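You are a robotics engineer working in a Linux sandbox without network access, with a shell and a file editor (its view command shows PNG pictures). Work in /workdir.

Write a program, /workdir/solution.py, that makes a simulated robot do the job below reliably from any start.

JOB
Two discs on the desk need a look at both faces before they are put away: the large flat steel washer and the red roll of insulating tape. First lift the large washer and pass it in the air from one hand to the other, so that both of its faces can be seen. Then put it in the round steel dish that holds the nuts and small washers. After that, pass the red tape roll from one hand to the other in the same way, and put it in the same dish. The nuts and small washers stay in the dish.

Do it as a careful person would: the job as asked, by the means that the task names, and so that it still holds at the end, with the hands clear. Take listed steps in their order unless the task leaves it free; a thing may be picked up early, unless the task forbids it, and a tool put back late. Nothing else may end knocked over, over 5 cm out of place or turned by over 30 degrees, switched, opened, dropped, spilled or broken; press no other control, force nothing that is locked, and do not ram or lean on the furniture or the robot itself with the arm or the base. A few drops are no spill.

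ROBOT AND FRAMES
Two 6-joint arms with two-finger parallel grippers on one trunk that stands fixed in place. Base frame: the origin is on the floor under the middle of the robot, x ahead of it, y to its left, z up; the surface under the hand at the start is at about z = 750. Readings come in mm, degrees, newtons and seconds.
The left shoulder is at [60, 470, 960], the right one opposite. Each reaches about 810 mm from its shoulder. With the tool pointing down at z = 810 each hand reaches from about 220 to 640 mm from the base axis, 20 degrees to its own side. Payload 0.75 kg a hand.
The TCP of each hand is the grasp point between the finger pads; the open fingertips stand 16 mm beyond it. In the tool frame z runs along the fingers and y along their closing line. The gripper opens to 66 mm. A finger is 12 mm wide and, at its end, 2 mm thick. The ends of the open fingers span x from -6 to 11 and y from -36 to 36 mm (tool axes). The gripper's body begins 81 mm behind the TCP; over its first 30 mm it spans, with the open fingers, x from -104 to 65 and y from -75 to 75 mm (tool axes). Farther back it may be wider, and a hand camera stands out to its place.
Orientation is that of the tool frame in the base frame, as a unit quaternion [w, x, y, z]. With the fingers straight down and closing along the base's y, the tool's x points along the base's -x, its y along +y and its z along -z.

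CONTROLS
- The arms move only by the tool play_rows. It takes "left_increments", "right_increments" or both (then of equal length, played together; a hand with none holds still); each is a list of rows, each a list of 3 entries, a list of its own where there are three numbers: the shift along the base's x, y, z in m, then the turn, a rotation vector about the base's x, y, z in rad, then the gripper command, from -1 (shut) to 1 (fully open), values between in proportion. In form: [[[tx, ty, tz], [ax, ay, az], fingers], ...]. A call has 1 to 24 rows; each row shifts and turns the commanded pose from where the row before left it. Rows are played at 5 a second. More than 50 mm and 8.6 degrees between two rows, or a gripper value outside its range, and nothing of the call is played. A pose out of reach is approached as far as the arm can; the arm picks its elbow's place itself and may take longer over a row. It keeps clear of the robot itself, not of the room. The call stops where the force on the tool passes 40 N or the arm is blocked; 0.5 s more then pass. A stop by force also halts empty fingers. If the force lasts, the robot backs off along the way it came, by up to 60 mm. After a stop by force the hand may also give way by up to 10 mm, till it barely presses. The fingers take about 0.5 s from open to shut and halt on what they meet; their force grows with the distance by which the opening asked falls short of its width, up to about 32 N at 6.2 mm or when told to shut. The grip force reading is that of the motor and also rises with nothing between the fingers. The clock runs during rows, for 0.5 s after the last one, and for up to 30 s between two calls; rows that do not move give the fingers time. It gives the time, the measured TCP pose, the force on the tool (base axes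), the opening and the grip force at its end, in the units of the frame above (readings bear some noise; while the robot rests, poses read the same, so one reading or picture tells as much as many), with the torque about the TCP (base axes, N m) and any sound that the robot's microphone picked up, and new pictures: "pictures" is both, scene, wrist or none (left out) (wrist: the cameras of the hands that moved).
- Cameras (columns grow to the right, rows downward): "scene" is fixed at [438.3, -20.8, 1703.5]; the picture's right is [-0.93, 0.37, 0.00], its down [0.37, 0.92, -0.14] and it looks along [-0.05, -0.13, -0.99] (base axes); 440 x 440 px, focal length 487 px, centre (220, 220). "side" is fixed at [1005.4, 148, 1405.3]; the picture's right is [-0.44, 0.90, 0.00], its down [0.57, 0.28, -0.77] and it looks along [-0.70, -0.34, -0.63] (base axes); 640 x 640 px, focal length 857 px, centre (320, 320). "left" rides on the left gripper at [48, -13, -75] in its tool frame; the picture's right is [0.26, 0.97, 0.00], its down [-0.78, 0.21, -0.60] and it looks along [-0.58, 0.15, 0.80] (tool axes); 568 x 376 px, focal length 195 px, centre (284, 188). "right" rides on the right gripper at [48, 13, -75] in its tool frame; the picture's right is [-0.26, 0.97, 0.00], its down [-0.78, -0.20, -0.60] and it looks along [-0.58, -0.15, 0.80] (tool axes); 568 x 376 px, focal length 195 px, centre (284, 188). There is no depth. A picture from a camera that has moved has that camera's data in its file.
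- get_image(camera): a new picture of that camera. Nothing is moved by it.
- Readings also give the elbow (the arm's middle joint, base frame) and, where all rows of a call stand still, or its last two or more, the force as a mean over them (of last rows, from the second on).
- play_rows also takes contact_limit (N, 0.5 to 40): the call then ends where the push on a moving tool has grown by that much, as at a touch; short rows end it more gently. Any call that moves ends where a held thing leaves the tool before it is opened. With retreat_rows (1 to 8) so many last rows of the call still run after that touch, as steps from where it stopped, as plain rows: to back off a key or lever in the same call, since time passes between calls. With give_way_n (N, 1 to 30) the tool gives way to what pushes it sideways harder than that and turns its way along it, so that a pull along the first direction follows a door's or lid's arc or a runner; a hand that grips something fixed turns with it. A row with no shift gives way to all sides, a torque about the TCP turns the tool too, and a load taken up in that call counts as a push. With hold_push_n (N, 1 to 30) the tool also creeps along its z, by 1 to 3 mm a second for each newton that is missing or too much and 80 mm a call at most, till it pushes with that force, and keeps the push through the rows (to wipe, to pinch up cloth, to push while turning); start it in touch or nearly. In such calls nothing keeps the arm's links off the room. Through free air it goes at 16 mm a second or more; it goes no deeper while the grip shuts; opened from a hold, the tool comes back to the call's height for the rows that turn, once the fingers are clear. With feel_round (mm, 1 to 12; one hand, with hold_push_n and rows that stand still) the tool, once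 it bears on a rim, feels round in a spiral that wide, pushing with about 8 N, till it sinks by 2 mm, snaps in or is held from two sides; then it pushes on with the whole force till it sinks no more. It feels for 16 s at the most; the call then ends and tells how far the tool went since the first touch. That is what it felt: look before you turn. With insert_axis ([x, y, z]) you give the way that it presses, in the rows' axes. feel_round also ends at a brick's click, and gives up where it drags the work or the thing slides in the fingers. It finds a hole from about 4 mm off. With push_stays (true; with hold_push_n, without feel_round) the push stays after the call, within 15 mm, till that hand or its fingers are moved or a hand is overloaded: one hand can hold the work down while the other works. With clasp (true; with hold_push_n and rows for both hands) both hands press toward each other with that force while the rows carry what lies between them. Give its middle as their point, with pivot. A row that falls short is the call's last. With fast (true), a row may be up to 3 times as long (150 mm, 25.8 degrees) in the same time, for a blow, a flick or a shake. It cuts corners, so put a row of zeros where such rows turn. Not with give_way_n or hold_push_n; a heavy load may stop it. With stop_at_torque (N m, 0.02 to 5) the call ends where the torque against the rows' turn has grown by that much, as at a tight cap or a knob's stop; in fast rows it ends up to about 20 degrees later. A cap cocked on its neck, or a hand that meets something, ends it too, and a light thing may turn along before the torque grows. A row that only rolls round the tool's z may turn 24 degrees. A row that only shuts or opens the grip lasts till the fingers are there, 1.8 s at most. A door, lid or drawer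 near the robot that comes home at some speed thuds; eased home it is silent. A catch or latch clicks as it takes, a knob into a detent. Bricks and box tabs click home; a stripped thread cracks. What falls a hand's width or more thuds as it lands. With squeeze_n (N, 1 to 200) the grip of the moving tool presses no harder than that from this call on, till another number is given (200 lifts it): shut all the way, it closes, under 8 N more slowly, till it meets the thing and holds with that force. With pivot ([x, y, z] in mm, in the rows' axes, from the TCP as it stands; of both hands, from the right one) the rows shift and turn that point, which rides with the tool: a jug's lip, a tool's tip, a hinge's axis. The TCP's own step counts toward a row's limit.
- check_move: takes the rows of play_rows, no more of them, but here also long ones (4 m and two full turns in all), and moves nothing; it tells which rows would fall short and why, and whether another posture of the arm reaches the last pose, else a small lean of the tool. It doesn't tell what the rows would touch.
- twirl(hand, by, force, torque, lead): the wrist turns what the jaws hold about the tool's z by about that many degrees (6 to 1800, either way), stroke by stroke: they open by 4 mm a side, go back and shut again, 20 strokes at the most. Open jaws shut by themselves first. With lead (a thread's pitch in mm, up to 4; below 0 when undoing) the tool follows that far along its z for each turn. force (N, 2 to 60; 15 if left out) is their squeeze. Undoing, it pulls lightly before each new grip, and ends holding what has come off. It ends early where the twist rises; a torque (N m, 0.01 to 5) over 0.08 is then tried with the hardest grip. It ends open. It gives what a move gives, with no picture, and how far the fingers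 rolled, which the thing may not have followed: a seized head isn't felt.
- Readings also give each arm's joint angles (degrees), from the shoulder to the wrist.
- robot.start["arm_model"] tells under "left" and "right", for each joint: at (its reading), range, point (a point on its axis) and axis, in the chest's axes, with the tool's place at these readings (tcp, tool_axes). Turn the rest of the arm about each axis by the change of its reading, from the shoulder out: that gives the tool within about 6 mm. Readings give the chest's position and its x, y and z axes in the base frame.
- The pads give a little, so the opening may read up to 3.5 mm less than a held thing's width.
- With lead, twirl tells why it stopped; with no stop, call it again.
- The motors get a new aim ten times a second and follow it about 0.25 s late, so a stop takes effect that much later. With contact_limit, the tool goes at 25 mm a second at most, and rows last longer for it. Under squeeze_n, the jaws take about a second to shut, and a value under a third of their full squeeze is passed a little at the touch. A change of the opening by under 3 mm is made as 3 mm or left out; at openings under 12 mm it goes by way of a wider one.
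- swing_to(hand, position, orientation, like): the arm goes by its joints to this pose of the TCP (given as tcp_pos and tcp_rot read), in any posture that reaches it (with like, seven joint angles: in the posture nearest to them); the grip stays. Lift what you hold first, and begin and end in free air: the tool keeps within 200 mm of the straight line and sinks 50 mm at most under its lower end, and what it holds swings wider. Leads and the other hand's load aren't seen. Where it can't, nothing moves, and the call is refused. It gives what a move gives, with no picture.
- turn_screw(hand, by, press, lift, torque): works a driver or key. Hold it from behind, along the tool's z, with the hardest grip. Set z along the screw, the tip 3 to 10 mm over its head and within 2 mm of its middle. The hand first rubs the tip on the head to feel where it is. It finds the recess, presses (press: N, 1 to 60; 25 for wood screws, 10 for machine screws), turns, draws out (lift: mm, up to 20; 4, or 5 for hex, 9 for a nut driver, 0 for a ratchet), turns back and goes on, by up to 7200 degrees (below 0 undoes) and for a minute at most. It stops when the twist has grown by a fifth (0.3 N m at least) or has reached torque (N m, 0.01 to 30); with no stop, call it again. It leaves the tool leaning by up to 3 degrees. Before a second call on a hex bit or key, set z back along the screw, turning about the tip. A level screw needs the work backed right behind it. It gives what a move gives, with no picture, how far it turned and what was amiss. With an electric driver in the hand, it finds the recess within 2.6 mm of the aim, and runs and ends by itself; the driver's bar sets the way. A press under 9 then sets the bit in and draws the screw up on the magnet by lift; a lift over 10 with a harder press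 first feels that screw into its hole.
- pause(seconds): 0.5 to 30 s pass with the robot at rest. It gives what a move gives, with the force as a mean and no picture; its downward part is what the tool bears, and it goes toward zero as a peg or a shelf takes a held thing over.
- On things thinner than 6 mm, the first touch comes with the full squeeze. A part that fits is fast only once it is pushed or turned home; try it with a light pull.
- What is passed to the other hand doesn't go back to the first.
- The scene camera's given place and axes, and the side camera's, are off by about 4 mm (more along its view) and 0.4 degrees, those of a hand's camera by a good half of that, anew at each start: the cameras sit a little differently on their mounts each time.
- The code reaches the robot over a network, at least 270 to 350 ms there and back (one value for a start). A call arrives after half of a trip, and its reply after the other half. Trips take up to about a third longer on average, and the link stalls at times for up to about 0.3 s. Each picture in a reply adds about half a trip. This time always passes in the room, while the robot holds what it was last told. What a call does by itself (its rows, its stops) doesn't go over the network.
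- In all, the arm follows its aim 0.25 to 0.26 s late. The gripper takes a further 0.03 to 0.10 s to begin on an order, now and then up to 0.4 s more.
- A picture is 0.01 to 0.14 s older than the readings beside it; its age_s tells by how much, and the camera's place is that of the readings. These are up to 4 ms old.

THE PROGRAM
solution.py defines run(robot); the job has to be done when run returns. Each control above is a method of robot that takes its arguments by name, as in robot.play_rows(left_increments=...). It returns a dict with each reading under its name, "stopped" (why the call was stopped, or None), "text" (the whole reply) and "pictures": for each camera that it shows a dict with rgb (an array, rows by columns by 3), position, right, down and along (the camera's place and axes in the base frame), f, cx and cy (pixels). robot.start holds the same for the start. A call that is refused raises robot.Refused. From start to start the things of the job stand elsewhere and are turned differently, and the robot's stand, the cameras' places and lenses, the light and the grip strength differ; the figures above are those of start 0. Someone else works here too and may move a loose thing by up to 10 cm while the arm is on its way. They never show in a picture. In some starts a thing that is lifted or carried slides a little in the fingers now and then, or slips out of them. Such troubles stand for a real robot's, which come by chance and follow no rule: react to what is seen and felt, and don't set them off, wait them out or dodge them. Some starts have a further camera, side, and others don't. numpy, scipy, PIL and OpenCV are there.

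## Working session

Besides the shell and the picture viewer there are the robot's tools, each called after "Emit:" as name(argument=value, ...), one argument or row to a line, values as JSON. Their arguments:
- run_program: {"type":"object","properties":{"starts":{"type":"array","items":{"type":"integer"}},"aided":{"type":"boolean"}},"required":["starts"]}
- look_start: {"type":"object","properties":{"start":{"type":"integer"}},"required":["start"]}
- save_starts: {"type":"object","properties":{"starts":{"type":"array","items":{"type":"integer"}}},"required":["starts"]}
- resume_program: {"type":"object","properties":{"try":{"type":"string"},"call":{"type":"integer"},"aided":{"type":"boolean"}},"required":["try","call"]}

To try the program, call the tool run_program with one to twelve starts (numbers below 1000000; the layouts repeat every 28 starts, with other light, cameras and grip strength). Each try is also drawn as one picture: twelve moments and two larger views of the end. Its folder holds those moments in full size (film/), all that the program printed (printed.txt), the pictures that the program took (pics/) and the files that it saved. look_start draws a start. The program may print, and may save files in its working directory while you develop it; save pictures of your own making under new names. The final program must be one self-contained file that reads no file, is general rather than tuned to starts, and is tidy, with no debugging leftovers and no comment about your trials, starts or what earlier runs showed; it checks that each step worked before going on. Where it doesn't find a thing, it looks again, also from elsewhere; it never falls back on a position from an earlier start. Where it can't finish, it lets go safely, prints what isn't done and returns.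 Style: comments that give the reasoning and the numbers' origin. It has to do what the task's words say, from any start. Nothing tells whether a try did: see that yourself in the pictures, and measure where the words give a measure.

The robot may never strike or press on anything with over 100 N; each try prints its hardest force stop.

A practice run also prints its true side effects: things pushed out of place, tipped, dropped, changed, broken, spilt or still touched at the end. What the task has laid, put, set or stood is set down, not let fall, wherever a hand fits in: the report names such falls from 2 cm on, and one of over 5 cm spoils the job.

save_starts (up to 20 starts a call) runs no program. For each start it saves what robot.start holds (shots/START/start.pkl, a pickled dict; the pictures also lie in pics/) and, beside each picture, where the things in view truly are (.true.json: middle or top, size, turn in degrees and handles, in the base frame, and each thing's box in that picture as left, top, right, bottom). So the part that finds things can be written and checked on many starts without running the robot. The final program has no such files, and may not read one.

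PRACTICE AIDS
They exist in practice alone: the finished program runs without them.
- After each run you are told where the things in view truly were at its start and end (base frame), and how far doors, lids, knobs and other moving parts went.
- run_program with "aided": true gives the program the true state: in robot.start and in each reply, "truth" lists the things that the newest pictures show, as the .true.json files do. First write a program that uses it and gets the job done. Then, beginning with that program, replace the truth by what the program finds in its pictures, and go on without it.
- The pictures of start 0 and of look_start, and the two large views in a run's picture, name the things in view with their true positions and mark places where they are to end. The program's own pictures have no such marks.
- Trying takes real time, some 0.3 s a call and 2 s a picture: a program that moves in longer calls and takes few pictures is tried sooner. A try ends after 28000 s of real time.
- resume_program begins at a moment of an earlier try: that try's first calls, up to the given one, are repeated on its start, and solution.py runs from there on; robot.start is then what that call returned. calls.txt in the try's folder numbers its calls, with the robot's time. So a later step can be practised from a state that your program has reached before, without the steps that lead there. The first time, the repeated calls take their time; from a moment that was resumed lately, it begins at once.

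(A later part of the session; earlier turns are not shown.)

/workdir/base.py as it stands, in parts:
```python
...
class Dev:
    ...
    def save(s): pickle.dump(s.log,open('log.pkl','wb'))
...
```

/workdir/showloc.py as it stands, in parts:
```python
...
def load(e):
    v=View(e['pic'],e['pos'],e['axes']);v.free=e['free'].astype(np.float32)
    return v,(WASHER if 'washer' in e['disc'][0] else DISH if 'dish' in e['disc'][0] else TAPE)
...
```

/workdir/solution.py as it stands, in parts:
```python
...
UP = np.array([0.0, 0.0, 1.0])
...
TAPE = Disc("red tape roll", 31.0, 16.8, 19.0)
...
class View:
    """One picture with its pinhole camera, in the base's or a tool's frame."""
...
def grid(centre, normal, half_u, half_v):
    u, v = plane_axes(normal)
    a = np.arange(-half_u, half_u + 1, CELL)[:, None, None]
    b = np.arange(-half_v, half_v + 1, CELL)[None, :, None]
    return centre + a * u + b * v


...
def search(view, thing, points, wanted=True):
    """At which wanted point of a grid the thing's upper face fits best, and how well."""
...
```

Emit:
run_program(
  starts=[168,172,173,174,176,177,183,189,190,192,195,197],
)

```text
start 168: the program ran to its end; ended at 207 s after 84 calls; force stops 0; side effects: none; picture: runs/037_start168/film.png
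truly, at the start (base frame, mm): large steel washer middle [432.0, -24.0, 752.0], turned -147.0 degrees; steel parts dish middle [611.0, -138.0, 771.0], turned 155.0 degrees; insulating tape middle [436.0, -219.0, 759.0], turned 44.0 degrees; blue press top middle [431.0, -447.0, 850.0], turned to 0.0 degrees (shut 0.0, open 20.0); gel bottle cap middle [431.0, -447.0, 836.0], turned 154.0 degrees; hand gel bottle middle [431.0, -447.0, 794.0], turned 154.0 degrees; nut middle [580.0, -143.0, 768.0], turned 155.0 degrees; washer middle [606.0, -111.0, 765.0], turned 155.0 degrees; nut middle [598.0, -165.0, 768.0], turned -165.0 degrees; washer middle [638.0, -127.0, 765.0], turned 155.0 degrees; nut middle [625.0, -167.0, 768.0], turned 165.0 degrees
truly, at the end (base frame, mm): large steel washer middle [588.0, -140.0, 773.0], turned 111.0 degrees; steel parts dish middle [611.0, -138.0, 771.0], turned 155.0 degrees; insulating tape middle [589.0, -141.0, 785.0], turned -80.0 degrees; blue press top middle [431.0, -447.0, 850.0], turned to 0.0 degrees (shut 0.0, open 20.0); gel bottle cap middle [431.0, -447.0, 836.0], turned 154.0 degrees; hand gel bottle middle [431.0, -447.0, 794.0], turned 154.0 degrees; parts scale tare button middle [394.0, -710.0, 769.0], slid to -0.0 (shut 0.0, open 2.0); parts scale middle [480.0, -655.0, 759.0], turned -90.0 degrees
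truly, parts that move: blue press top turns from 0 (shut) to 20 (open) degrees: 0 at the start, 0 to 0 on the way, 0 at the end; parts scale tare button slides from 0 (shut) to 2 (open) mm: -0 at the start, -0 to -0 on the way, -0 at the end; motor test rig lid turns from 0 (shut) to 125 (open) degrees: -0 at the start, -0 to -0 on the way, -0 at the end
The large washer was passed and lies in the dish.
The red tape roll was passed and lies in the dish.

start 172: the program ran to its end; ended at 183 s after 72 calls; force stops 0; side effects: none; picture: runs/037_start172/film.png
truly, at the start (base frame, mm): large steel washer middle [458.0, 43.0, 752.0], turned 166.0 degrees; steel parts dish middle [657.0, -91.0, 771.0], turned -51.0 degrees; insulating tape middle [474.0, -173.0, 759.0], turned 140.0 degrees; blue press top middle [431.0, -387.0, 850.0], turned to 0.0 degrees (shut 0.0, open 20.0); gel bottle cap middle [431.0, -387.0, 836.0], turned 154.0 degrees; washer middle [627.0, -90.0, 765.0], turned -51.0 degrees; nut middle [657.0, -59.0, 768.0], turned -41.0 degrees; hand gel bottle middle [431.0, -387.0, 794.0], turned 154.0 degrees; washer middle [650.0, -117.0, 765.0], turned -51.0 degrees; nut middle [680.0, -72.0, 768.0], turned -11.0 degrees; rechargeable battery middle [587.0, 379.0, 778.0], turned 95.0 degrees; nut middle [687.0, -100.0, 768.0], turned -51.0 degrees; rechargeable battery middle [623.0, 379.0, 778.0], turned -16.0 degrees
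truly, at the end (base frame, mm): large steel washer middle [634.0, -93.0, 770.0], turned 129.0 degrees; steel parts dish middle [657.0, -91.0, 771.0], turned -51.0 degrees; insulating tape middle [633.0, -97.0, 782.0], turned 159.0 degrees; blue press top middle [431.0, -387.0, 850.0], turned to 0.0 degrees (shut 0.0, open 20.0); gel bottle cap middle [431.0, -387.0, 836.0], turned 154.0 degrees; hand gel bottle middle [431.0, -387.0, 794.0], turned 154.0 degrees; parts scale tare button middle [394.0, -710.0, 769.0], slid to -0.0 (shut 0.0, open 2.0); parts scale middle [480.0, -655.0, 759.0], turned -90.0 degrees; rechargeable battery middle [587.0, 379.0, 778.0], turned 95.0 degrees; battery rack middle [605.0, 415.0, 761.0], turned -90.0 degrees; rechargeable battery middle [623.0, 379.0, 778.0], turned -16.0 degrees
truly, parts that move: blue press top turns from 0 (shut) to 20 (open) degrees: 0 at the start, 0 to 0 on the way, 0 at the end; parts scale tare button slides from 0 (shut) to 2 (open) mm: -0 at the start, -0 to -0 on the way, -0 at the end; motor test rig lid turns from 0 (shut) to 125 (open) degrees: -0 at the start, -0 to -0 on the way, -0 at the end
The large washer was passed and lies in the dish.
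The red tape roll was passed and lies in the dish.

start 173: the program ran to its end; ended at 184 s after 72 calls; force stops 0; side effects: none; picture: runs/037_start173/film.png
truly, at the start (base frame, mm): large steel washer middle [429.0, 79.0, 752.0], turned 178.0 degrees; steel parts dish middle [603.0, 17.0, 771.0], turned -86.0 degrees; insulating tape middle [346.0, -63.0, 759.0], turned 38.0 degrees; blue press top middle [431.0, -258.0, 850.0], turned to 0.0 degrees (shut 0.0, open 20.0); gel bottle cap middle [431.0, -258.0, 836.0], turned 154.0 degrees; hand gel bottle middle [431.0, -258.0, 794.0], turned 154.0 degrees; washer middle [582.0, -1.0, 765.0], turned -86.0 degrees; washer middle [580.0, 35.0, 765.0], turned -86.0 degrees; nut middle [623.0, -8.0, 768.0], turned -86.0 degrees; nut middle [633.0, 19.0, 768.0], turned -46.0 degrees; nut middle [621.0, 43.0, 768.0], turned -76.0 degrees
truly, at the end (base frame, mm): large steel washer middle [580.0, 24.0, 769.0], turned -120.0 degrees; steel parts dish middle [603.0, 17.0, 771.0], turned -86.0 degrees; insulating tape middle [576.0, 25.0, 780.0], turned -15.0 degrees; parts scale tare button middle [394.0, -710.0, 769.0], slid to -0.0 (shut 0.0, open 2.0); parts scale middle [480.0, -655.0, 759.0], turned -90.0 degrees; blue press top middle [431.0, -258.0, 850.0], turned to 0.0 degrees (shut 0.0, open 20.0); gel bottle cap middle [431.0, -258.0, 836.0], turned 154.0 degrees; hand gel bottle middle [431.0, -258.0, 794.0], turned 154.0 degrees; rechargeable battery middle [587.0, 379.0, 778.0], turned 95.0 degrees; battery rack middle [605.0, 415.0, 761.0], turned -90.0 degrees; rechargeable battery middle [623.0, 379.0, 778.0], turned -16.0 degrees; motor test rig lid middle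 [561.0, -850.0, 807.0], turned to -0.0 degrees (shut 0.0, open 125.0)
truly, parts that move: blue press top turns from 0 (shut) to 20 (open) degrees: 0 at the start, 0 to 0 on the way, 0 at the end; parts scale tare button slides from 0 (shut) to 2 (open) mm: -0 at the start, -0 to -0 on the way, -0 at the end; motor test rig lid turns from 0 (shut) to 125 (open) degrees: -0 at the start, -0 to -0 on the way, -0 at the end
The large washer was passed and lies in the dish.
The red tape roll was passed and lies in the dish.

start 174: the program ran to its end; ended at 150 s after 60 calls; force stops 0; side effects: none; picture: runs/037_start174/film.png
truly, at the start (base frame, mm): large steel washer middle [468.0, 169.0, 752.0], turned -48.0 degrees; steel parts dish middle [577.0, -64.0, 771.0], turned -129.0 degrees; insulating tape middle [330.0, -92.0, 759.0], turned 138.0 degrees; blue press top middle [400.0, -343.0, 850.0], turned to 0.0 degrees (shut 0.0, open 20.0); gel bottle cap middle [400.0, -343.0, 836.0], turned 154.0 degrees; washer middle [550.0, -63.0, 765.0], turned -129.0 degrees; hand gel bottle middle [400.0, -343.0, 794.0], turned 154.0 degrees; washer middle [572.0, -35.0, 765.0], turned -129.0 degrees; nut middle [575.0, -96.0, 768.0], turned -129.0 degrees; nut middle [608.0, -57.0, 768.0], turned -119.0 degrees; rechargeable battery middle [587.0, 329.0, 778.0], turned 95.0 degrees; nut middle [600.0, -83.0, 768.0], turned -89.0 degrees; rechargeable battery middle [587.0, 365.0, 778.0], turned 58.0 degrees; rechargeable battery middle [623.0, 329.0, 778.0], turned -16.0 degrees; battery rack middle [605.0, 365.0, 761.0], turned -90.0 degrees; rechargeable battery middle [587.0, 401.0, 778.0], turned 21.0 degrees
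truly, at the end (base frame, mm): large steel washer middle [555.0, -70.0, 771.0], turned 44.0 degrees; steel parts dish middle [577.0, -64.0, 771.0], turned -129.0 degrees; insulating tape middle [548.0, -75.0, 782.0], turned 176.0 degrees; blue press top middle [400.0, -343.0, 850.0], turned to 0.0 degrees (shut 0.0, open 20.0); gel bottle cap middle [400.0, -343.0, 836.0], turned 154.0 degrees; hand gel bottle middle [400.0, -343.0, 794.0], turned 154.0 degrees; parts scale tare button middle [394.0, -760.0, 769.0], slid to -0.0 (shut 0.0, open 2.0); parts scale middle [480.0, -705.0, 759.0], turned -90.0 degrees; rechargeable battery middle [587.0, 401.0, 778.0], turned 21.0 degrees; rechargeable battery middle [587.0, 365.0, 778.0], turned 58.0 degrees; rechargeable battery middle [623.0, 401.0, 778.0], turned -90.0 degrees; rechargeable battery middle [587.0, 329.0, 778.0], turned 95.0 degrees; battery rack middle [605.0, 365.0, 761.0], turned -90.0 degrees; rechargeable battery middle [623.0, 365.0, 778.0], turned -53.0 degrees; rechargeable battery middle [623.0, 329.0, 778.0], turned -16.0 degrees
truly, parts that move: blue press top turns from 0 (shut) to 20 (open) degrees: 0 at the start, 0 to 0 on the way, 0 at the end; parts scale tare button slides from 0 (shut) to 2 (open) mm: -0 at the start, -0 to -0 on the way, -0 at the end
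The large washer was passed and lies in the dish.
The red tape roll was passed and lies in the dish.

start 176: the program ran to its end; ended at 223 s after 86 calls; force stops 0; side effects: none; picture: runs/037_start176/film.png
truly, at the start (base frame, mm): large steel washer middle [409.0, 93.0, 752.0], turned -94.0 degrees; steel parts dish middle [626.0, -42.0, 771.0], turned -58.0 degrees; insulating tape middle [398.0, -92.0, 759.0], turned -45.0 degrees; blue press top middle [481.0, -375.0, 850.0], turned to 0.0 degrees (shut 0.0, open 20.0); gel bottle cap middle [481.0, -375.0, 836.0], turned 154.0 degrees; washer middle [597.0, -37.0, 765.0], turned -58.0 degrees; nut middle [629.0, -10.0, 768.0], turned -48.0 degrees; washer middle [616.0, -67.0, 765.0], turned -58.0 degrees
truly, at the end (base frame, mm): large steel washer middle [607.0, -44.0, 769.0], turned 0.0 degrees; steel parts dish middle [626.0, -42.0, 771.0], turned -58.0 degrees; insulating tape middle [600.0, -51.0, 780.0], turned 10.0 degrees; blue press top middle [481.0, -375.0, 850.0], turned to 0.0 degrees (shut 0.0, open 20.0); gel bottle cap middle [481.0, -375.0, 836.0], turned 154.0 degrees; hand gel bottle middle [481.0, -375.0, 794.0], turned 154.0 degrees; parts scale tare button middle [444.0, -710.0, 769.0], slid to -0.0 (shut 0.0, open 2.0); parts scale middle [530.0, -655.0, 759.0], turned -90.0 degrees; rechargeable battery middle [637.0, 451.0, 778.0], turned 21.0 degrees; rechargeable battery middle [637.0, 415.0, 778.0], turned 58.0 degrees; rechargeable battery middle [637.0, 379.0, 778.0], turned 95.0 degrees; rechargeable battery middle [673.0, 451.0, 778.0], turned -90.0 degrees; battery rack middle [655.0, 415.0, 761.0], turned -90.0 degrees; rechargeable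 battery middle [673.0, 415.0, 778.0], turned -53.0 degrees
truly, parts that move: blue press top turns from 0 (shut) to 20 (open) degrees: 0 at the start, 0 to 0 on the way, 0 at the end; parts scale tare button slides from 0 (shut) to 2 (open) mm: -0 at the start, -0 to -0 on the way, -0 at the end
With the large washer: stopped in row 10 (left hand): the held thing left the tool; the commanded pose is now the measured one.
With the red tape roll: the red tape roll is not where it was.
The large washer was passed and lies in the dish.
The red tape roll was passed and lies in the dish.

start 177: the program ran to its end; ended at 176 s after 71 calls; force stops 0; side effects: none; picture: runs/037_start177/film.png
truly, at the start (base frame, mm): large steel washer middle [378.0, 43.0, 752.0], turned -70.0 degrees; steel parts dish middle [618.0, -35.0, 771.0], turned -168.0 degrees; insulating tape middle [412.0, -177.0, 759.0], turned 66.0 degrees; blue press top middle [481.0, -289.0, 850.0], turned to 0.0 degrees (shut 0.0, open 20.0); gel bottle cap middle [481.0, -289.0, 836.0], turned 154.0 degrees; hand gel bottle middle [481.0, -289.0, 794.0], turned 154.0 degrees; washer middle [598.0, -17.0, 765.0], turned -168.0 degrees; nut middle [596.0, -58.0, 768.0], turned -168.0 degrees; washer middle [633.0, -9.0, 765.0], turned -168.0 degrees; nut middle [624.0, -64.0, 768.0], turned -128.0 degrees; nut middle [647.0, -49.0, 768.0], turned -158.0 degrees
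truly, at the end (base frame, mm): large steel washer middle [591.0, -38.0, 772.0], turned 48.0 degrees; steel parts dish middle [618.0, -35.0, 771.0], turned -168.0 degrees; insulating tape middle [586.0, -40.0, 784.0], turned -109.0 degrees; blue press top middle [481.0, -289.0, 850.0], turned to 0.0 degrees (shut 0.0, open 20.0); gel bottle cap middle [481.0, -289.0, 836.0], turned 154.0 degrees; parts scale tare button middle [444.0, -760.0, 769.0], slid to -0.0 (shut 0.0, open 2.0); parts scale middle [530.0, -705.0, 759.0], turned -90.0 degrees; hand gel bottle middle [481.0, -289.0, 794.0], turned 154.0 degrees
truly, parts that move: blue press top turns from 0 (shut) to 20 (open) degrees: 0 at the start, 0 to 0 on the way, 0 at the end; parts scale tare button slides from 0 (shut) to 2 (open) mm: -0 at the start, -0 to -0 on the way, -0 at the end
The large washer was passed and lies in the dish.
The red tape roll was passed and lies in the dish.

start 183: the program ran to its end; ended at 205 s after 85 calls; force stops 0; side effects: none; picture: runs/037_start183/film.png
truly, at the start (base frame, mm): large steel washer middle [402.0, -12.0, 752.0], turned -99.0 degrees; steel parts dish middle [570.0, -156.0, 771.0], turned -90.0 degrees; insulating tape middle [353.0, -325.0, 759.0], turned -60.0 degrees; blue press top middle [431.0, -449.0, 850.0], turned to 0.0 degrees (shut 0.0, open 20.0); gel bottle cap middle [431.0, -449.0, 836.0], turned 154.0 degrees; hand gel bottle middle [431.0, -449.0, 794.0], turned 154.0 degrees; washer middle [548.0, -136.0, 765.0], turned -90.0 degrees; washer middle [548.0, -172.0, 765.0], turned -90.0 degrees; nut middle [590.0, -131.0, 768.0], turned -80.0 degrees; nut middle [600.0, -156.0, 768.0],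 turned -50.0 degrees; nut middle [588.0, -182.0, 768.0], turned -90.0 degrees
truly, at the end (base frame, mm): large steel washer middle [553.0, -152.0, 771.0], turned 30.0 degrees; steel parts dish middle [570.0, -156.0, 771.0], turned -90.0 degrees; insulating tape middle [555.0, -152.0, 783.0], turned -25.0 degrees; blue press top middle [431.0, -449.0, 850.0], turned to 0.0 degrees (shut 0.0, open 20.0); gel bottle cap middle [431.0, -449.0, 836.0], turned 154.0 degrees; hand gel bottle middle [431.0, -449.0, 794.0], turned 154.0 degrees; parts scale tare button middle [394.0, -760.0, 769.0], slid to -0.0 (shut 0.0, open 2.0); parts scale middle [480.0, -705.0, 759.0], turned -90.0 degrees; rechargeable battery middle [587.0, 401.0, 778.0], turned 21.0 degrees; rechargeable battery middle [587.0, 365.0, 778.0], turned 58.0 degrees; rechargeable battery middle [623.0, 401.0, 778.0], turned -90.0 degrees; rechargeable battery middle [587.0, 329.0, 778.0], turned 95.0 degrees; battery rack middle [605.0, 365.0, 761.0], turned -90.0 degrees; rechargeable battery middle [623.0, 365.0, 778.0], turned -53.0 degrees; rechargeable battery middle [623.0, 329.0, 778.0], turned -16.0 degrees
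truly, parts that move: blue press top turns from 0 (shut) to 20 (open) degrees: 0 at the start, 0 to 0 on the way, 0 at the end; parts scale tare button slides from 0 (shut) to 2 (open) mm: -0 at the start, -0 to -0 on the way, -0 at the end; test button slides from 0 (shut) to 2 (open) mm: -0 at the start, -0 to -0 on the way, -0 at the end
With the red tape roll: the red tape roll is not where it was.
The large washer was passed and lies in the dish.
The red tape roll was passed and lies in the dish.

start 189: the program ran to its end; ended at 212 s after 82 calls; force stops 0; side effects: none; picture: runs/037_start189/film.png
truly, at the start (base frame, mm): large steel washer middle [430.0, 10.0, 752.0], turned -5.0 degrees; steel parts dish middle [635.0, -55.0, 771.0], turned 170.0 degrees; insulating tape middle [407.0, -98.0, 759.0], turned -25.0 degrees; blue press top middle [481.0, -268.0, 850.0], turned to 0.0 degrees (shut 0.0, open 20.0); gel bottle cap middle [481.0, -268.0, 836.0], turned 154.0 degrees; hand gel bottle middle [481.0, -268.0, 794.0], turned 154.0 degrees; nut middle [606.0, -69.0, 768.0], turned 170.0 degrees; nut middle [630.0, -85.0, 768.0], turned -150.0 degrees
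truly, at the end (base frame, mm): large steel washer middle [610.0, -59.0, 772.0], turned -54.0 degrees; steel parts dish middle [635.0, -55.0, 771.0], turned 170.0 degrees; insulating tape middle [607.0, -63.0, 785.0], turned -80.0 degrees; blue press top middle [481.0, -268.0, 850.0], turned to 0.0 degrees (shut 0.0, open 20.0); parts scale tare button middle [444.0, -760.0, 769.0], slid to -0.0 (shut 0.0, open 2.0); gel bottle cap middle [481.0, -268.0, 836.0], turned 154.0 degrees; parts scale middle [530.0, -705.0, 759.0], turned -90.0 degrees; hand gel bottle middle [481.0, -268.0, 794.0], turned 154.0 degrees; rechargeable battery middle [637.0, 401.0, 778.0], turned 21.0 degrees; circuit board middle [655.0, 545.0, 757.0], turned -90.0 degrees; rechargeable battery middle [637.0, 365.0, 778.0], turned 58.0 degrees
truly, parts that move: blue press top turns from 0 (shut) to 20 (open) degrees: 0 at the start, 0 to 0 on the way, 0 at the end; parts scale tare button slides from 0 (shut) to 2 (open) mm: -0 at the start, -0 to -0 on the way, -0 at the end
With the red tape roll: the red tape roll is not where it was.
The large washer was passed and lies in the dish.
The red tape roll was passed and lies in the dish.

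start 190: the program ran to its end; ended at 205 s after 83 calls; force stops 0; side effects: none; picture: runs/037_start190/film.png
truly, at the start (base frame, mm): large steel washer middle [409.0, 200.0, 752.0], turned 129.0 degrees; steel parts dish middle [620.0, 90.0, 771.0], turned -90.0 degrees; insulating tape middle [431.0, -117.0, 759.0], turned 88.0 degrees; blue press top middle [481.0, -203.0, 850.0], turned to 0.0 degrees (shut 0.0, open 20.0); gel bottle cap middle [481.0, -203.0, 836.0], turned 154.0 degrees; hand gel bottle middle [481.0, -203.0, 794.0], turned 154.0 degrees; washer middle [598.0, 110.0, 765.0], turned -90.0 degrees; washer middle [598.0, 74.0, 765.0], turned -90.0 degrees; nut middle [640.0, 115.0, 768.0], turned -80.0 degrees
truly, at the end (base frame, mm): large steel washer middle [598.0, 95.0, 769.0], turned -83.0 degrees; steel parts dish middle [620.0, 90.0, 771.0], turned -90.0 degrees; insulating tape middle [596.0, 96.0, 780.0], turned -59.0 degrees; parts scale tare button middle [444.0, -710.0, 769.0], slid to -0.0 (shut 0.0, open 2.0); parts scale middle [530.0, -655.0, 759.0], turned -90.0 degrees; rechargeable battery middle [637.0, 451.0, 778.0], turned 21.0 degrees; blue press top middle [481.0, -203.0, 850.0], turned to 0.0 degrees (shut 0.0, open 20.0); rechargeable battery middle [637.0, 415.0, 778.0], turned 58.0 degrees; gel bottle cap middle [481.0, -203.0, 836.0], turned 154.0 degrees; rechargeable battery middle [637.0, 379.0, 778.0], turned 95.0 degrees; rechargeable battery middle [673.0, 451.0, 778.0], turned -90.0 degrees; battery rack middle [655.0, 415.0, 761.0], turned -90.0 degrees; hand gel bottle middle [481.0, -203.0, 794.0], turned 154.0 degrees; rechargeable battery middle [673.0, 415.0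, 778.0], turned -53.0 degrees
truly, parts that move: blue press top turns from 0 (shut) to 20 (open) degrees: 0 at the start, 0 to 0 on the way, 0 at the end; parts scale tare button slides from 0 (shut) to 2 (open) mm: -0 at the start, -0 to -0 on the way, -0 at the end; battery tester lid turns from 0 (shut) to 125 (open) degrees: -0 at the start, -0 to -0 on the way, -0 at the end
With the red tape roll: the red tape roll is not where it was.
The large washer was passed and lies in the dish.
The red tape roll was passed and lies in the dish.

start 192: the program ran to its end; ended at 292 s after 119 calls; force stops 0; side effects: none; picture: runs/037_start192/film.png
truly, at the start (base frame, mm): large steel washer middle [380.0, 312.0, 752.0], turned 145.0 degrees; steel parts dish middle [570.0, 108.0, 771.0], turned -90.0 degrees; insulating tape middle [334.0, 47.0, 759.0], turned 176.0 degrees; blue press top middle [431.0, -184.0, 850.0], turned to 0.0 degrees (shut 0.0, open 20.0); gel bottle cap middle [431.0, -184.0, 836.0], turned 154.0 degrees; hand gel bottle middle [431.0, -184.0, 794.0], turned 154.0 degrees; washer middle [548.0, 92.0, 765.0], turned -90.0 degrees; washer middle [548.0, 128.0, 765.0], turned -90.0 degrees; rechargeable battery middle [587.0, 401.0, 778.0], turned 21.0 degrees; rechargeable battery middle [587.0, 365.0, 778.0], turned 58.0 degrees; rechargeable battery middle [587.0, 329.0, 778.0], turned 95.0 degrees; nut middle [588.0, 82.0, 768.0], turned -90.0 degrees; rechargeable battery middle [623.0, 401.0, 778.0], turned -90.0 degrees; rechargeable battery middle [623.0, 365.0, 778.0], turned -53.0 degrees; battery rack middle [605.0, 365.0, 761.0], turned -90.0 degrees; nut middle [600.0, 108.0, 768.0],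 turned -50.0 degrees
truly, at the end (base frame, mm): large steel washer middle [550.0, 107.0, 769.0], turned -100.0 degrees; steel parts dish middle [570.0, 108.0, 771.0], turned -90.0 degrees; insulating tape middle [550.0, 107.0, 780.0], turned -111.0 degrees; parts scale tare button middle [394.0, -760.0, 769.0], slid to -0.0 (shut 0.0, open 2.0); parts scale middle [480.0, -705.0, 759.0], turned -90.0 degrees; rechargeable battery middle [587.0, 401.0, 778.0], turned 21.0 degrees; rechargeable battery middle [587.0, 365.0, 778.0], turned 58.0 degrees; blue press top middle [431.0, -184.0, 850.0], turned to 0.0 degrees (shut 0.0, open 20.0); rechargeable battery middle [623.0, 401.0, 778.0], turned -90.0 degrees; gel bottle cap middle [431.0, -184.0, 836.0], turned 154.0 degrees; rechargeable battery middle [587.0, 329.0, 778.0], turned 95.0 degrees; battery rack middle [605.0, 365.0, 761.0], turned -90.0 degrees; rechargeable battery middle [623.0, 365.0, 778.0], turned -53.0 degrees; hand gel bottle middle [431.0, -184.0, 794.0], turned 154.0 degrees; rechargeable battery middle [623.0, 329.0, 778.0], turned -16.0 degrees
truly, parts that move: blue press top turns from 0 (shut) to 20 (open) degrees: 0 at the start, 0 to 0 on the way, 0 at the end; test button slides from 0 (shut) to 2 (open) mm: -0 at the start, -0 to -0 on the way, -0 at the end; battery tester lid turns from 0 (shut) to 125 (open) degrees: -0 at the start, -0 to -0 on the way, -0 at the end; parts scale tare button slides from 0 (shut) to 2 (open) mm: -0 at the start, -0 to -0 on the way, -0 at the end
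With the large washer: stopped in row 11 (right hand): the held thing left the tool; the commanded pose is now the measured one.
With the large washer: stopped in row 6 (right hand): the held thing left the tool; the commanded pose is now the measured one.
The large washer was passed and lies in the dish.
The red tape roll was passed and lies in the dish.

start 195: the program ran to its end; ended at 182 s after 73 calls; force stops 0; side effects: none; picture: runs/037_start195/film.png
truly, at the start (base frame, mm): large steel washer middle [359.0, 193.0, 752.0], turned -59.0 degrees; steel parts dish middle [565.0, 70.0, 771.0], turned 6.0 degrees; insulating tape middle [379.0, -74.0, 759.0], turned -55.0 degrees; blue press top middle [380.0, -293.0, 850.0], turned to 0.0 degrees (shut 0.0, open 20.0); gel bottle cap middle [380.0, -293.0, 836.0], turned 154.0 degrees; rechargeable battery middle [587.0, 379.0, 778.0], turned 95.0 degrees; rechargeable battery middle [587.0, 415.0, 778.0], turned 58.0 degrees; rechargeable battery middle [623.0, 379.0, 778.0], turned -16.0 degrees; rechargeable battery middle [587.0, 451.0, 778.0], turned 21.0 degrees; hand gel bottle middle [380.0, -293.0, 794.0], turned 154.0 degrees; rechargeable battery middle [623.0, 415.0, 778.0], turned -53.0 degrees; nut middle [538.0, 87.0, 768.0], turned 16.0 degrees; nut middle [562.0, 100.0, 768.0], turned 46.0 degrees; battery rack middle [605.0, 415.0, 761.0], turned -90.0 degrees; rechargeable battery middle [623.0, 451.0, 778.0], turned -90.0 degrees; nut middle [589.0, 90.0, 768.0], turned 6.0 degrees
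truly, at the end (base frame, mm): large steel washer middle [541.0, 75.0, 773.0], turned 131.0 degrees; steel parts dish middle [565.0, 70.0, 771.0], turned 6.0 degrees; insulating tape middle [545.0, 74.0, 784.0], turned 69.0 degrees; blue press top middle [380.0, -293.0, 850.0], turned to 0.0 degrees (shut 0.0, open 20.0); parts scale tare button middle [394.0, -710.0, 769.0], slid to -0.0 (shut 0.0, open 2.0); gel bottle cap middle [380.0, -293.0, 836.0], turned 154.0 degrees; parts scale middle [480.0, -655.0, 759.0], turned -90.0 degrees; hand gel bottle middle [380.0, -293.0, 794.0], turned 154.0 degrees; rechargeable battery middle [587.0, 451.0, 778.0], turned 21.0 degrees; rechargeable battery middle [587.0, 415.0, 778.0], turned 58.0 degrees; circuit board middle [605.0, 595.0, 757.0], turned -90.0 degrees; rechargeable battery middle [587.0, 379.0, 778.0], turned 95.0 degrees; rechargeable battery middle [623.0, 451.0, 778.0], turned -90.0 degrees; battery rack middle [605.0, 415.0, 761.0], turned -90.0 degrees; rechargeable battery middle [623.0, 415.0, 778.0], turned -53.0 degrees; rechargeable battery middle [623.0, 379.0, 778.0], turned -16.0 degrees
truly, parts that move: blue press top turns from 0 (shut) to 20 (open) degrees: 0 at the start, 0 to 0 on the way, 0 at the end; parts scale tare button slides from 0 (shut) to 2 (open) mm: -0 at the start, -0 to -0 on the way, -0 at the end; motor test rig lid turns from 0 (shut) to 125 (open) degrees: -0 at the start, -0 to -0 on the way, -0 at the end; test button slides from 0 (shut) to 2 (open) mm: -0 at the start, -0 to -0 on the way, -0 at the end
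The large washer was passed and lies in the dish.
The red tape roll was passed and lies in the dish.

start 197: the program ran to its end; ended at 146 s after 60 calls; force stops 0; side effects: none; picture: runs/037_start197/film.png
truly, at the start (base frame, mm): large steel washer middle [314.0, 50.0, 752.0], turned -90.0 degrees; steel parts dish middle [454.0, -50.0, 771.0], turned -90.0 degrees; insulating tape middle [378.0, -255.0, 759.0], turned -115.0 degrees; blue press top middle [315.0, -343.0, 850.0], turned to 0.0 degrees (shut 0.0, open 20.0); gel bottle cap middle [315.0, -343.0, 836.0], turned 154.0 degrees; hand gel bottle middle [315.0, -343.0, 794.0], turned 154.0 degrees; washer middle [432.0, -30.0, 765.0], turned -90.0 degrees; washer middle [432.0, -66.0, 765.0], turned -90.0 degrees; nut middle [474.0, -25.0, 768.0], turned -80.0 degrees; nut middle [484.0, -50.0, 768.0], turned -50.0 degrees; nut middle [472.0, -76.0, 768.0], turned -90.0 degrees
truly, at the end (base frame, mm): large steel washer middle [443.0, -47.0, 771.0], turned 80.0 degrees; steel parts dish middle [454.0, -50.0, 771.0], turned -90.0 degrees; insulating tape middle [433.0, -40.0, 782.0], turned 56.0 degrees; blue press top middle [315.0, -343.0, 850.0], turned to 0.0 degrees (shut 0.0, open 20.0); gel bottle cap middle [315.0, -343.0, 836.0], turned 154.0 degrees; hand gel bottle middle [315.0, -343.0, 794.0], turned 154.0 degrees; parts scale tare button middle [394.0, -760.0, 769.0], slid to -0.0 (shut 0.0, open 2.0); parts scale middle [480.0, -705.0, 759.0], turned -90.0 degrees; rechargeable battery middle [587.0, 401.0, 778.0], turned 21.0 degrees; circuit board middle [605.0, 545.0, 757.0], turned -90.0 degrees; rechargeable battery middle [587.0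, 365.0, 778.0], turned 58.0 degrees; rechargeable battery middle [587.0, 329.0, 778.0], turned 95.0 degrees; battery rack middle [605.0, 365.0, 761.0], turned -90.0 degrees; rechargeable battery middle [623.0, 329.0, 778.0], turned -16.0 degrees
truly, parts that move: blue press top turns from 0 (shut) to 20 (open) degrees: 0 at the start, 0 to 0 on the way, 0 at the end; parts scale tare button slides from 0 (shut) to 2 (open) mm: -0 at the start, -0 to -0 on the way, -0 at the end; battery tester lid turns from 0 (shut) to 125 (open) degrees: -0 at the start, -0 to -0 on the way, -0 at the end
The large washer was passed and lies in the dish.
The red tape roll was passed and lies in the dish.
```

```bash
cd /workdir && cat > ver.py <<'P'
import glob,json,sys,numpy as np
from PIL import Image
exec(open('solution.py').read())
def pic(f):
    j=json.load(open(f[:-4]+'.json'));j['rgb']=np.array(Image.open(f).convert('RGB'));return j
for s in sys.argv[1:]:
    o=[]
    for f in sorted(glob.glob(f'runs/{s}/pics/*_scene.png'))[1:]:
        p,sc=search(View(pic(f)),TAPE,grid(np.array([480.,0,769]),UP,320,600));o.append(f'{f[-13:-10]}:{p[:2].astype(int).tolist()}')
    print(s,*o)
P
python3 ver.py 037_start176 037_start183 037_start189 037_start190
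```

```text
037_start176 002:[392, -94] 020:[392, -94] 065:[392, -94] 074:[430, -60]
037_start183 002:[362, -320] 044:[362, -320] 054:[444, -292] 075:[360, -34]
037_start189 002:[416, -88] 044:[416, -88] 054:[424, -146] 074:[416, 10]
037_start190 002:[422, -116] 020:[422, -116] 062:[422, -116] 071:[506, -100]
```

View /workdir/runs/037_start192/film.png

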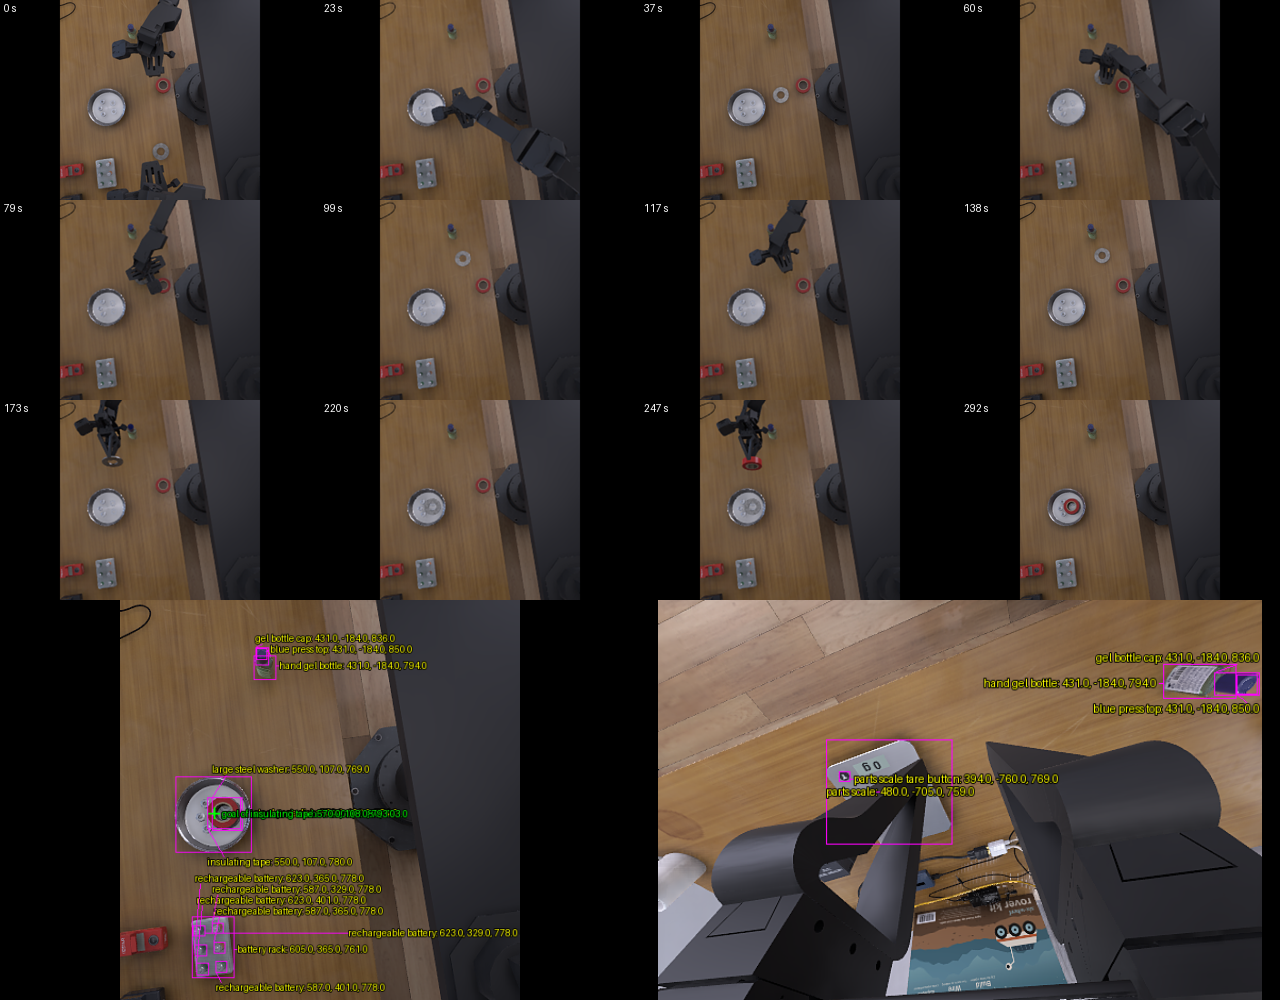

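```bash
cd /workdir && cat > ver2.py <<'P'
import glob,json,sys,numpy as np
from PIL import Image,ImageDraw
runs=sorted(glob.glob(f'runs/{sys.argv[1]}_*'));W,H=150,100
M=Image.new('RGB',(3*W*3,H*((len(runs)+2)//3)))
for i,d in enumerate(runs):
    L=[];prev=False
    for f in sorted(glob.glob(d+'/pics/*_left.png')+glob.glob(d+'/pics/*_right.png')):
        j=json.load(open(f[:-4]+'.json'));side=abs(j['along'][2])<0.45
        if side: 
            if prev: L[-1].append(f)
            else: L.append([f])
        prev=side
    L=[g[-2] for g in L if len(g)>3][-2:]
    for k,f in enumerate(L): M.paste(Image.open(f).convert('RGB').crop((110,90,460,330)).resize((W,H)),((i%3*3+k)*W,i//3*H))
    e=np.array(Image.open(sorted(glob.glob(d+'/film/*.png'))[-1]).convert('RGB')).astype(int)
    y,x=np.nonzero((e[...,0]>1.9*e[...,1])&(e[...,0]>70));c=np.hypot(x-e.shape[1]/2,y-e.shape[0]/2)<e.shape[0]*.36;x,y=int(np.median(x[c])),int(np.median(y[c]));r=e.shape[0]//8
    M.paste(Image.fromarray(e.astype('uint8')).crop((x-r*3//2,y-r,x+r*3//2,y+r)).resize((W,H)),((i%3*3+2)*W,i//3*H))
    ImageDraw.Draw(M).text((i%3*3*W+2,i//3*H),d[-3:],fill='yellow')
M.save('v/a.png')
P
python3 ver2.py 037; md5sum solution.py
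```

```text
c9dbb6c8c7188f0753fd16b3743afefb  solution.py
```

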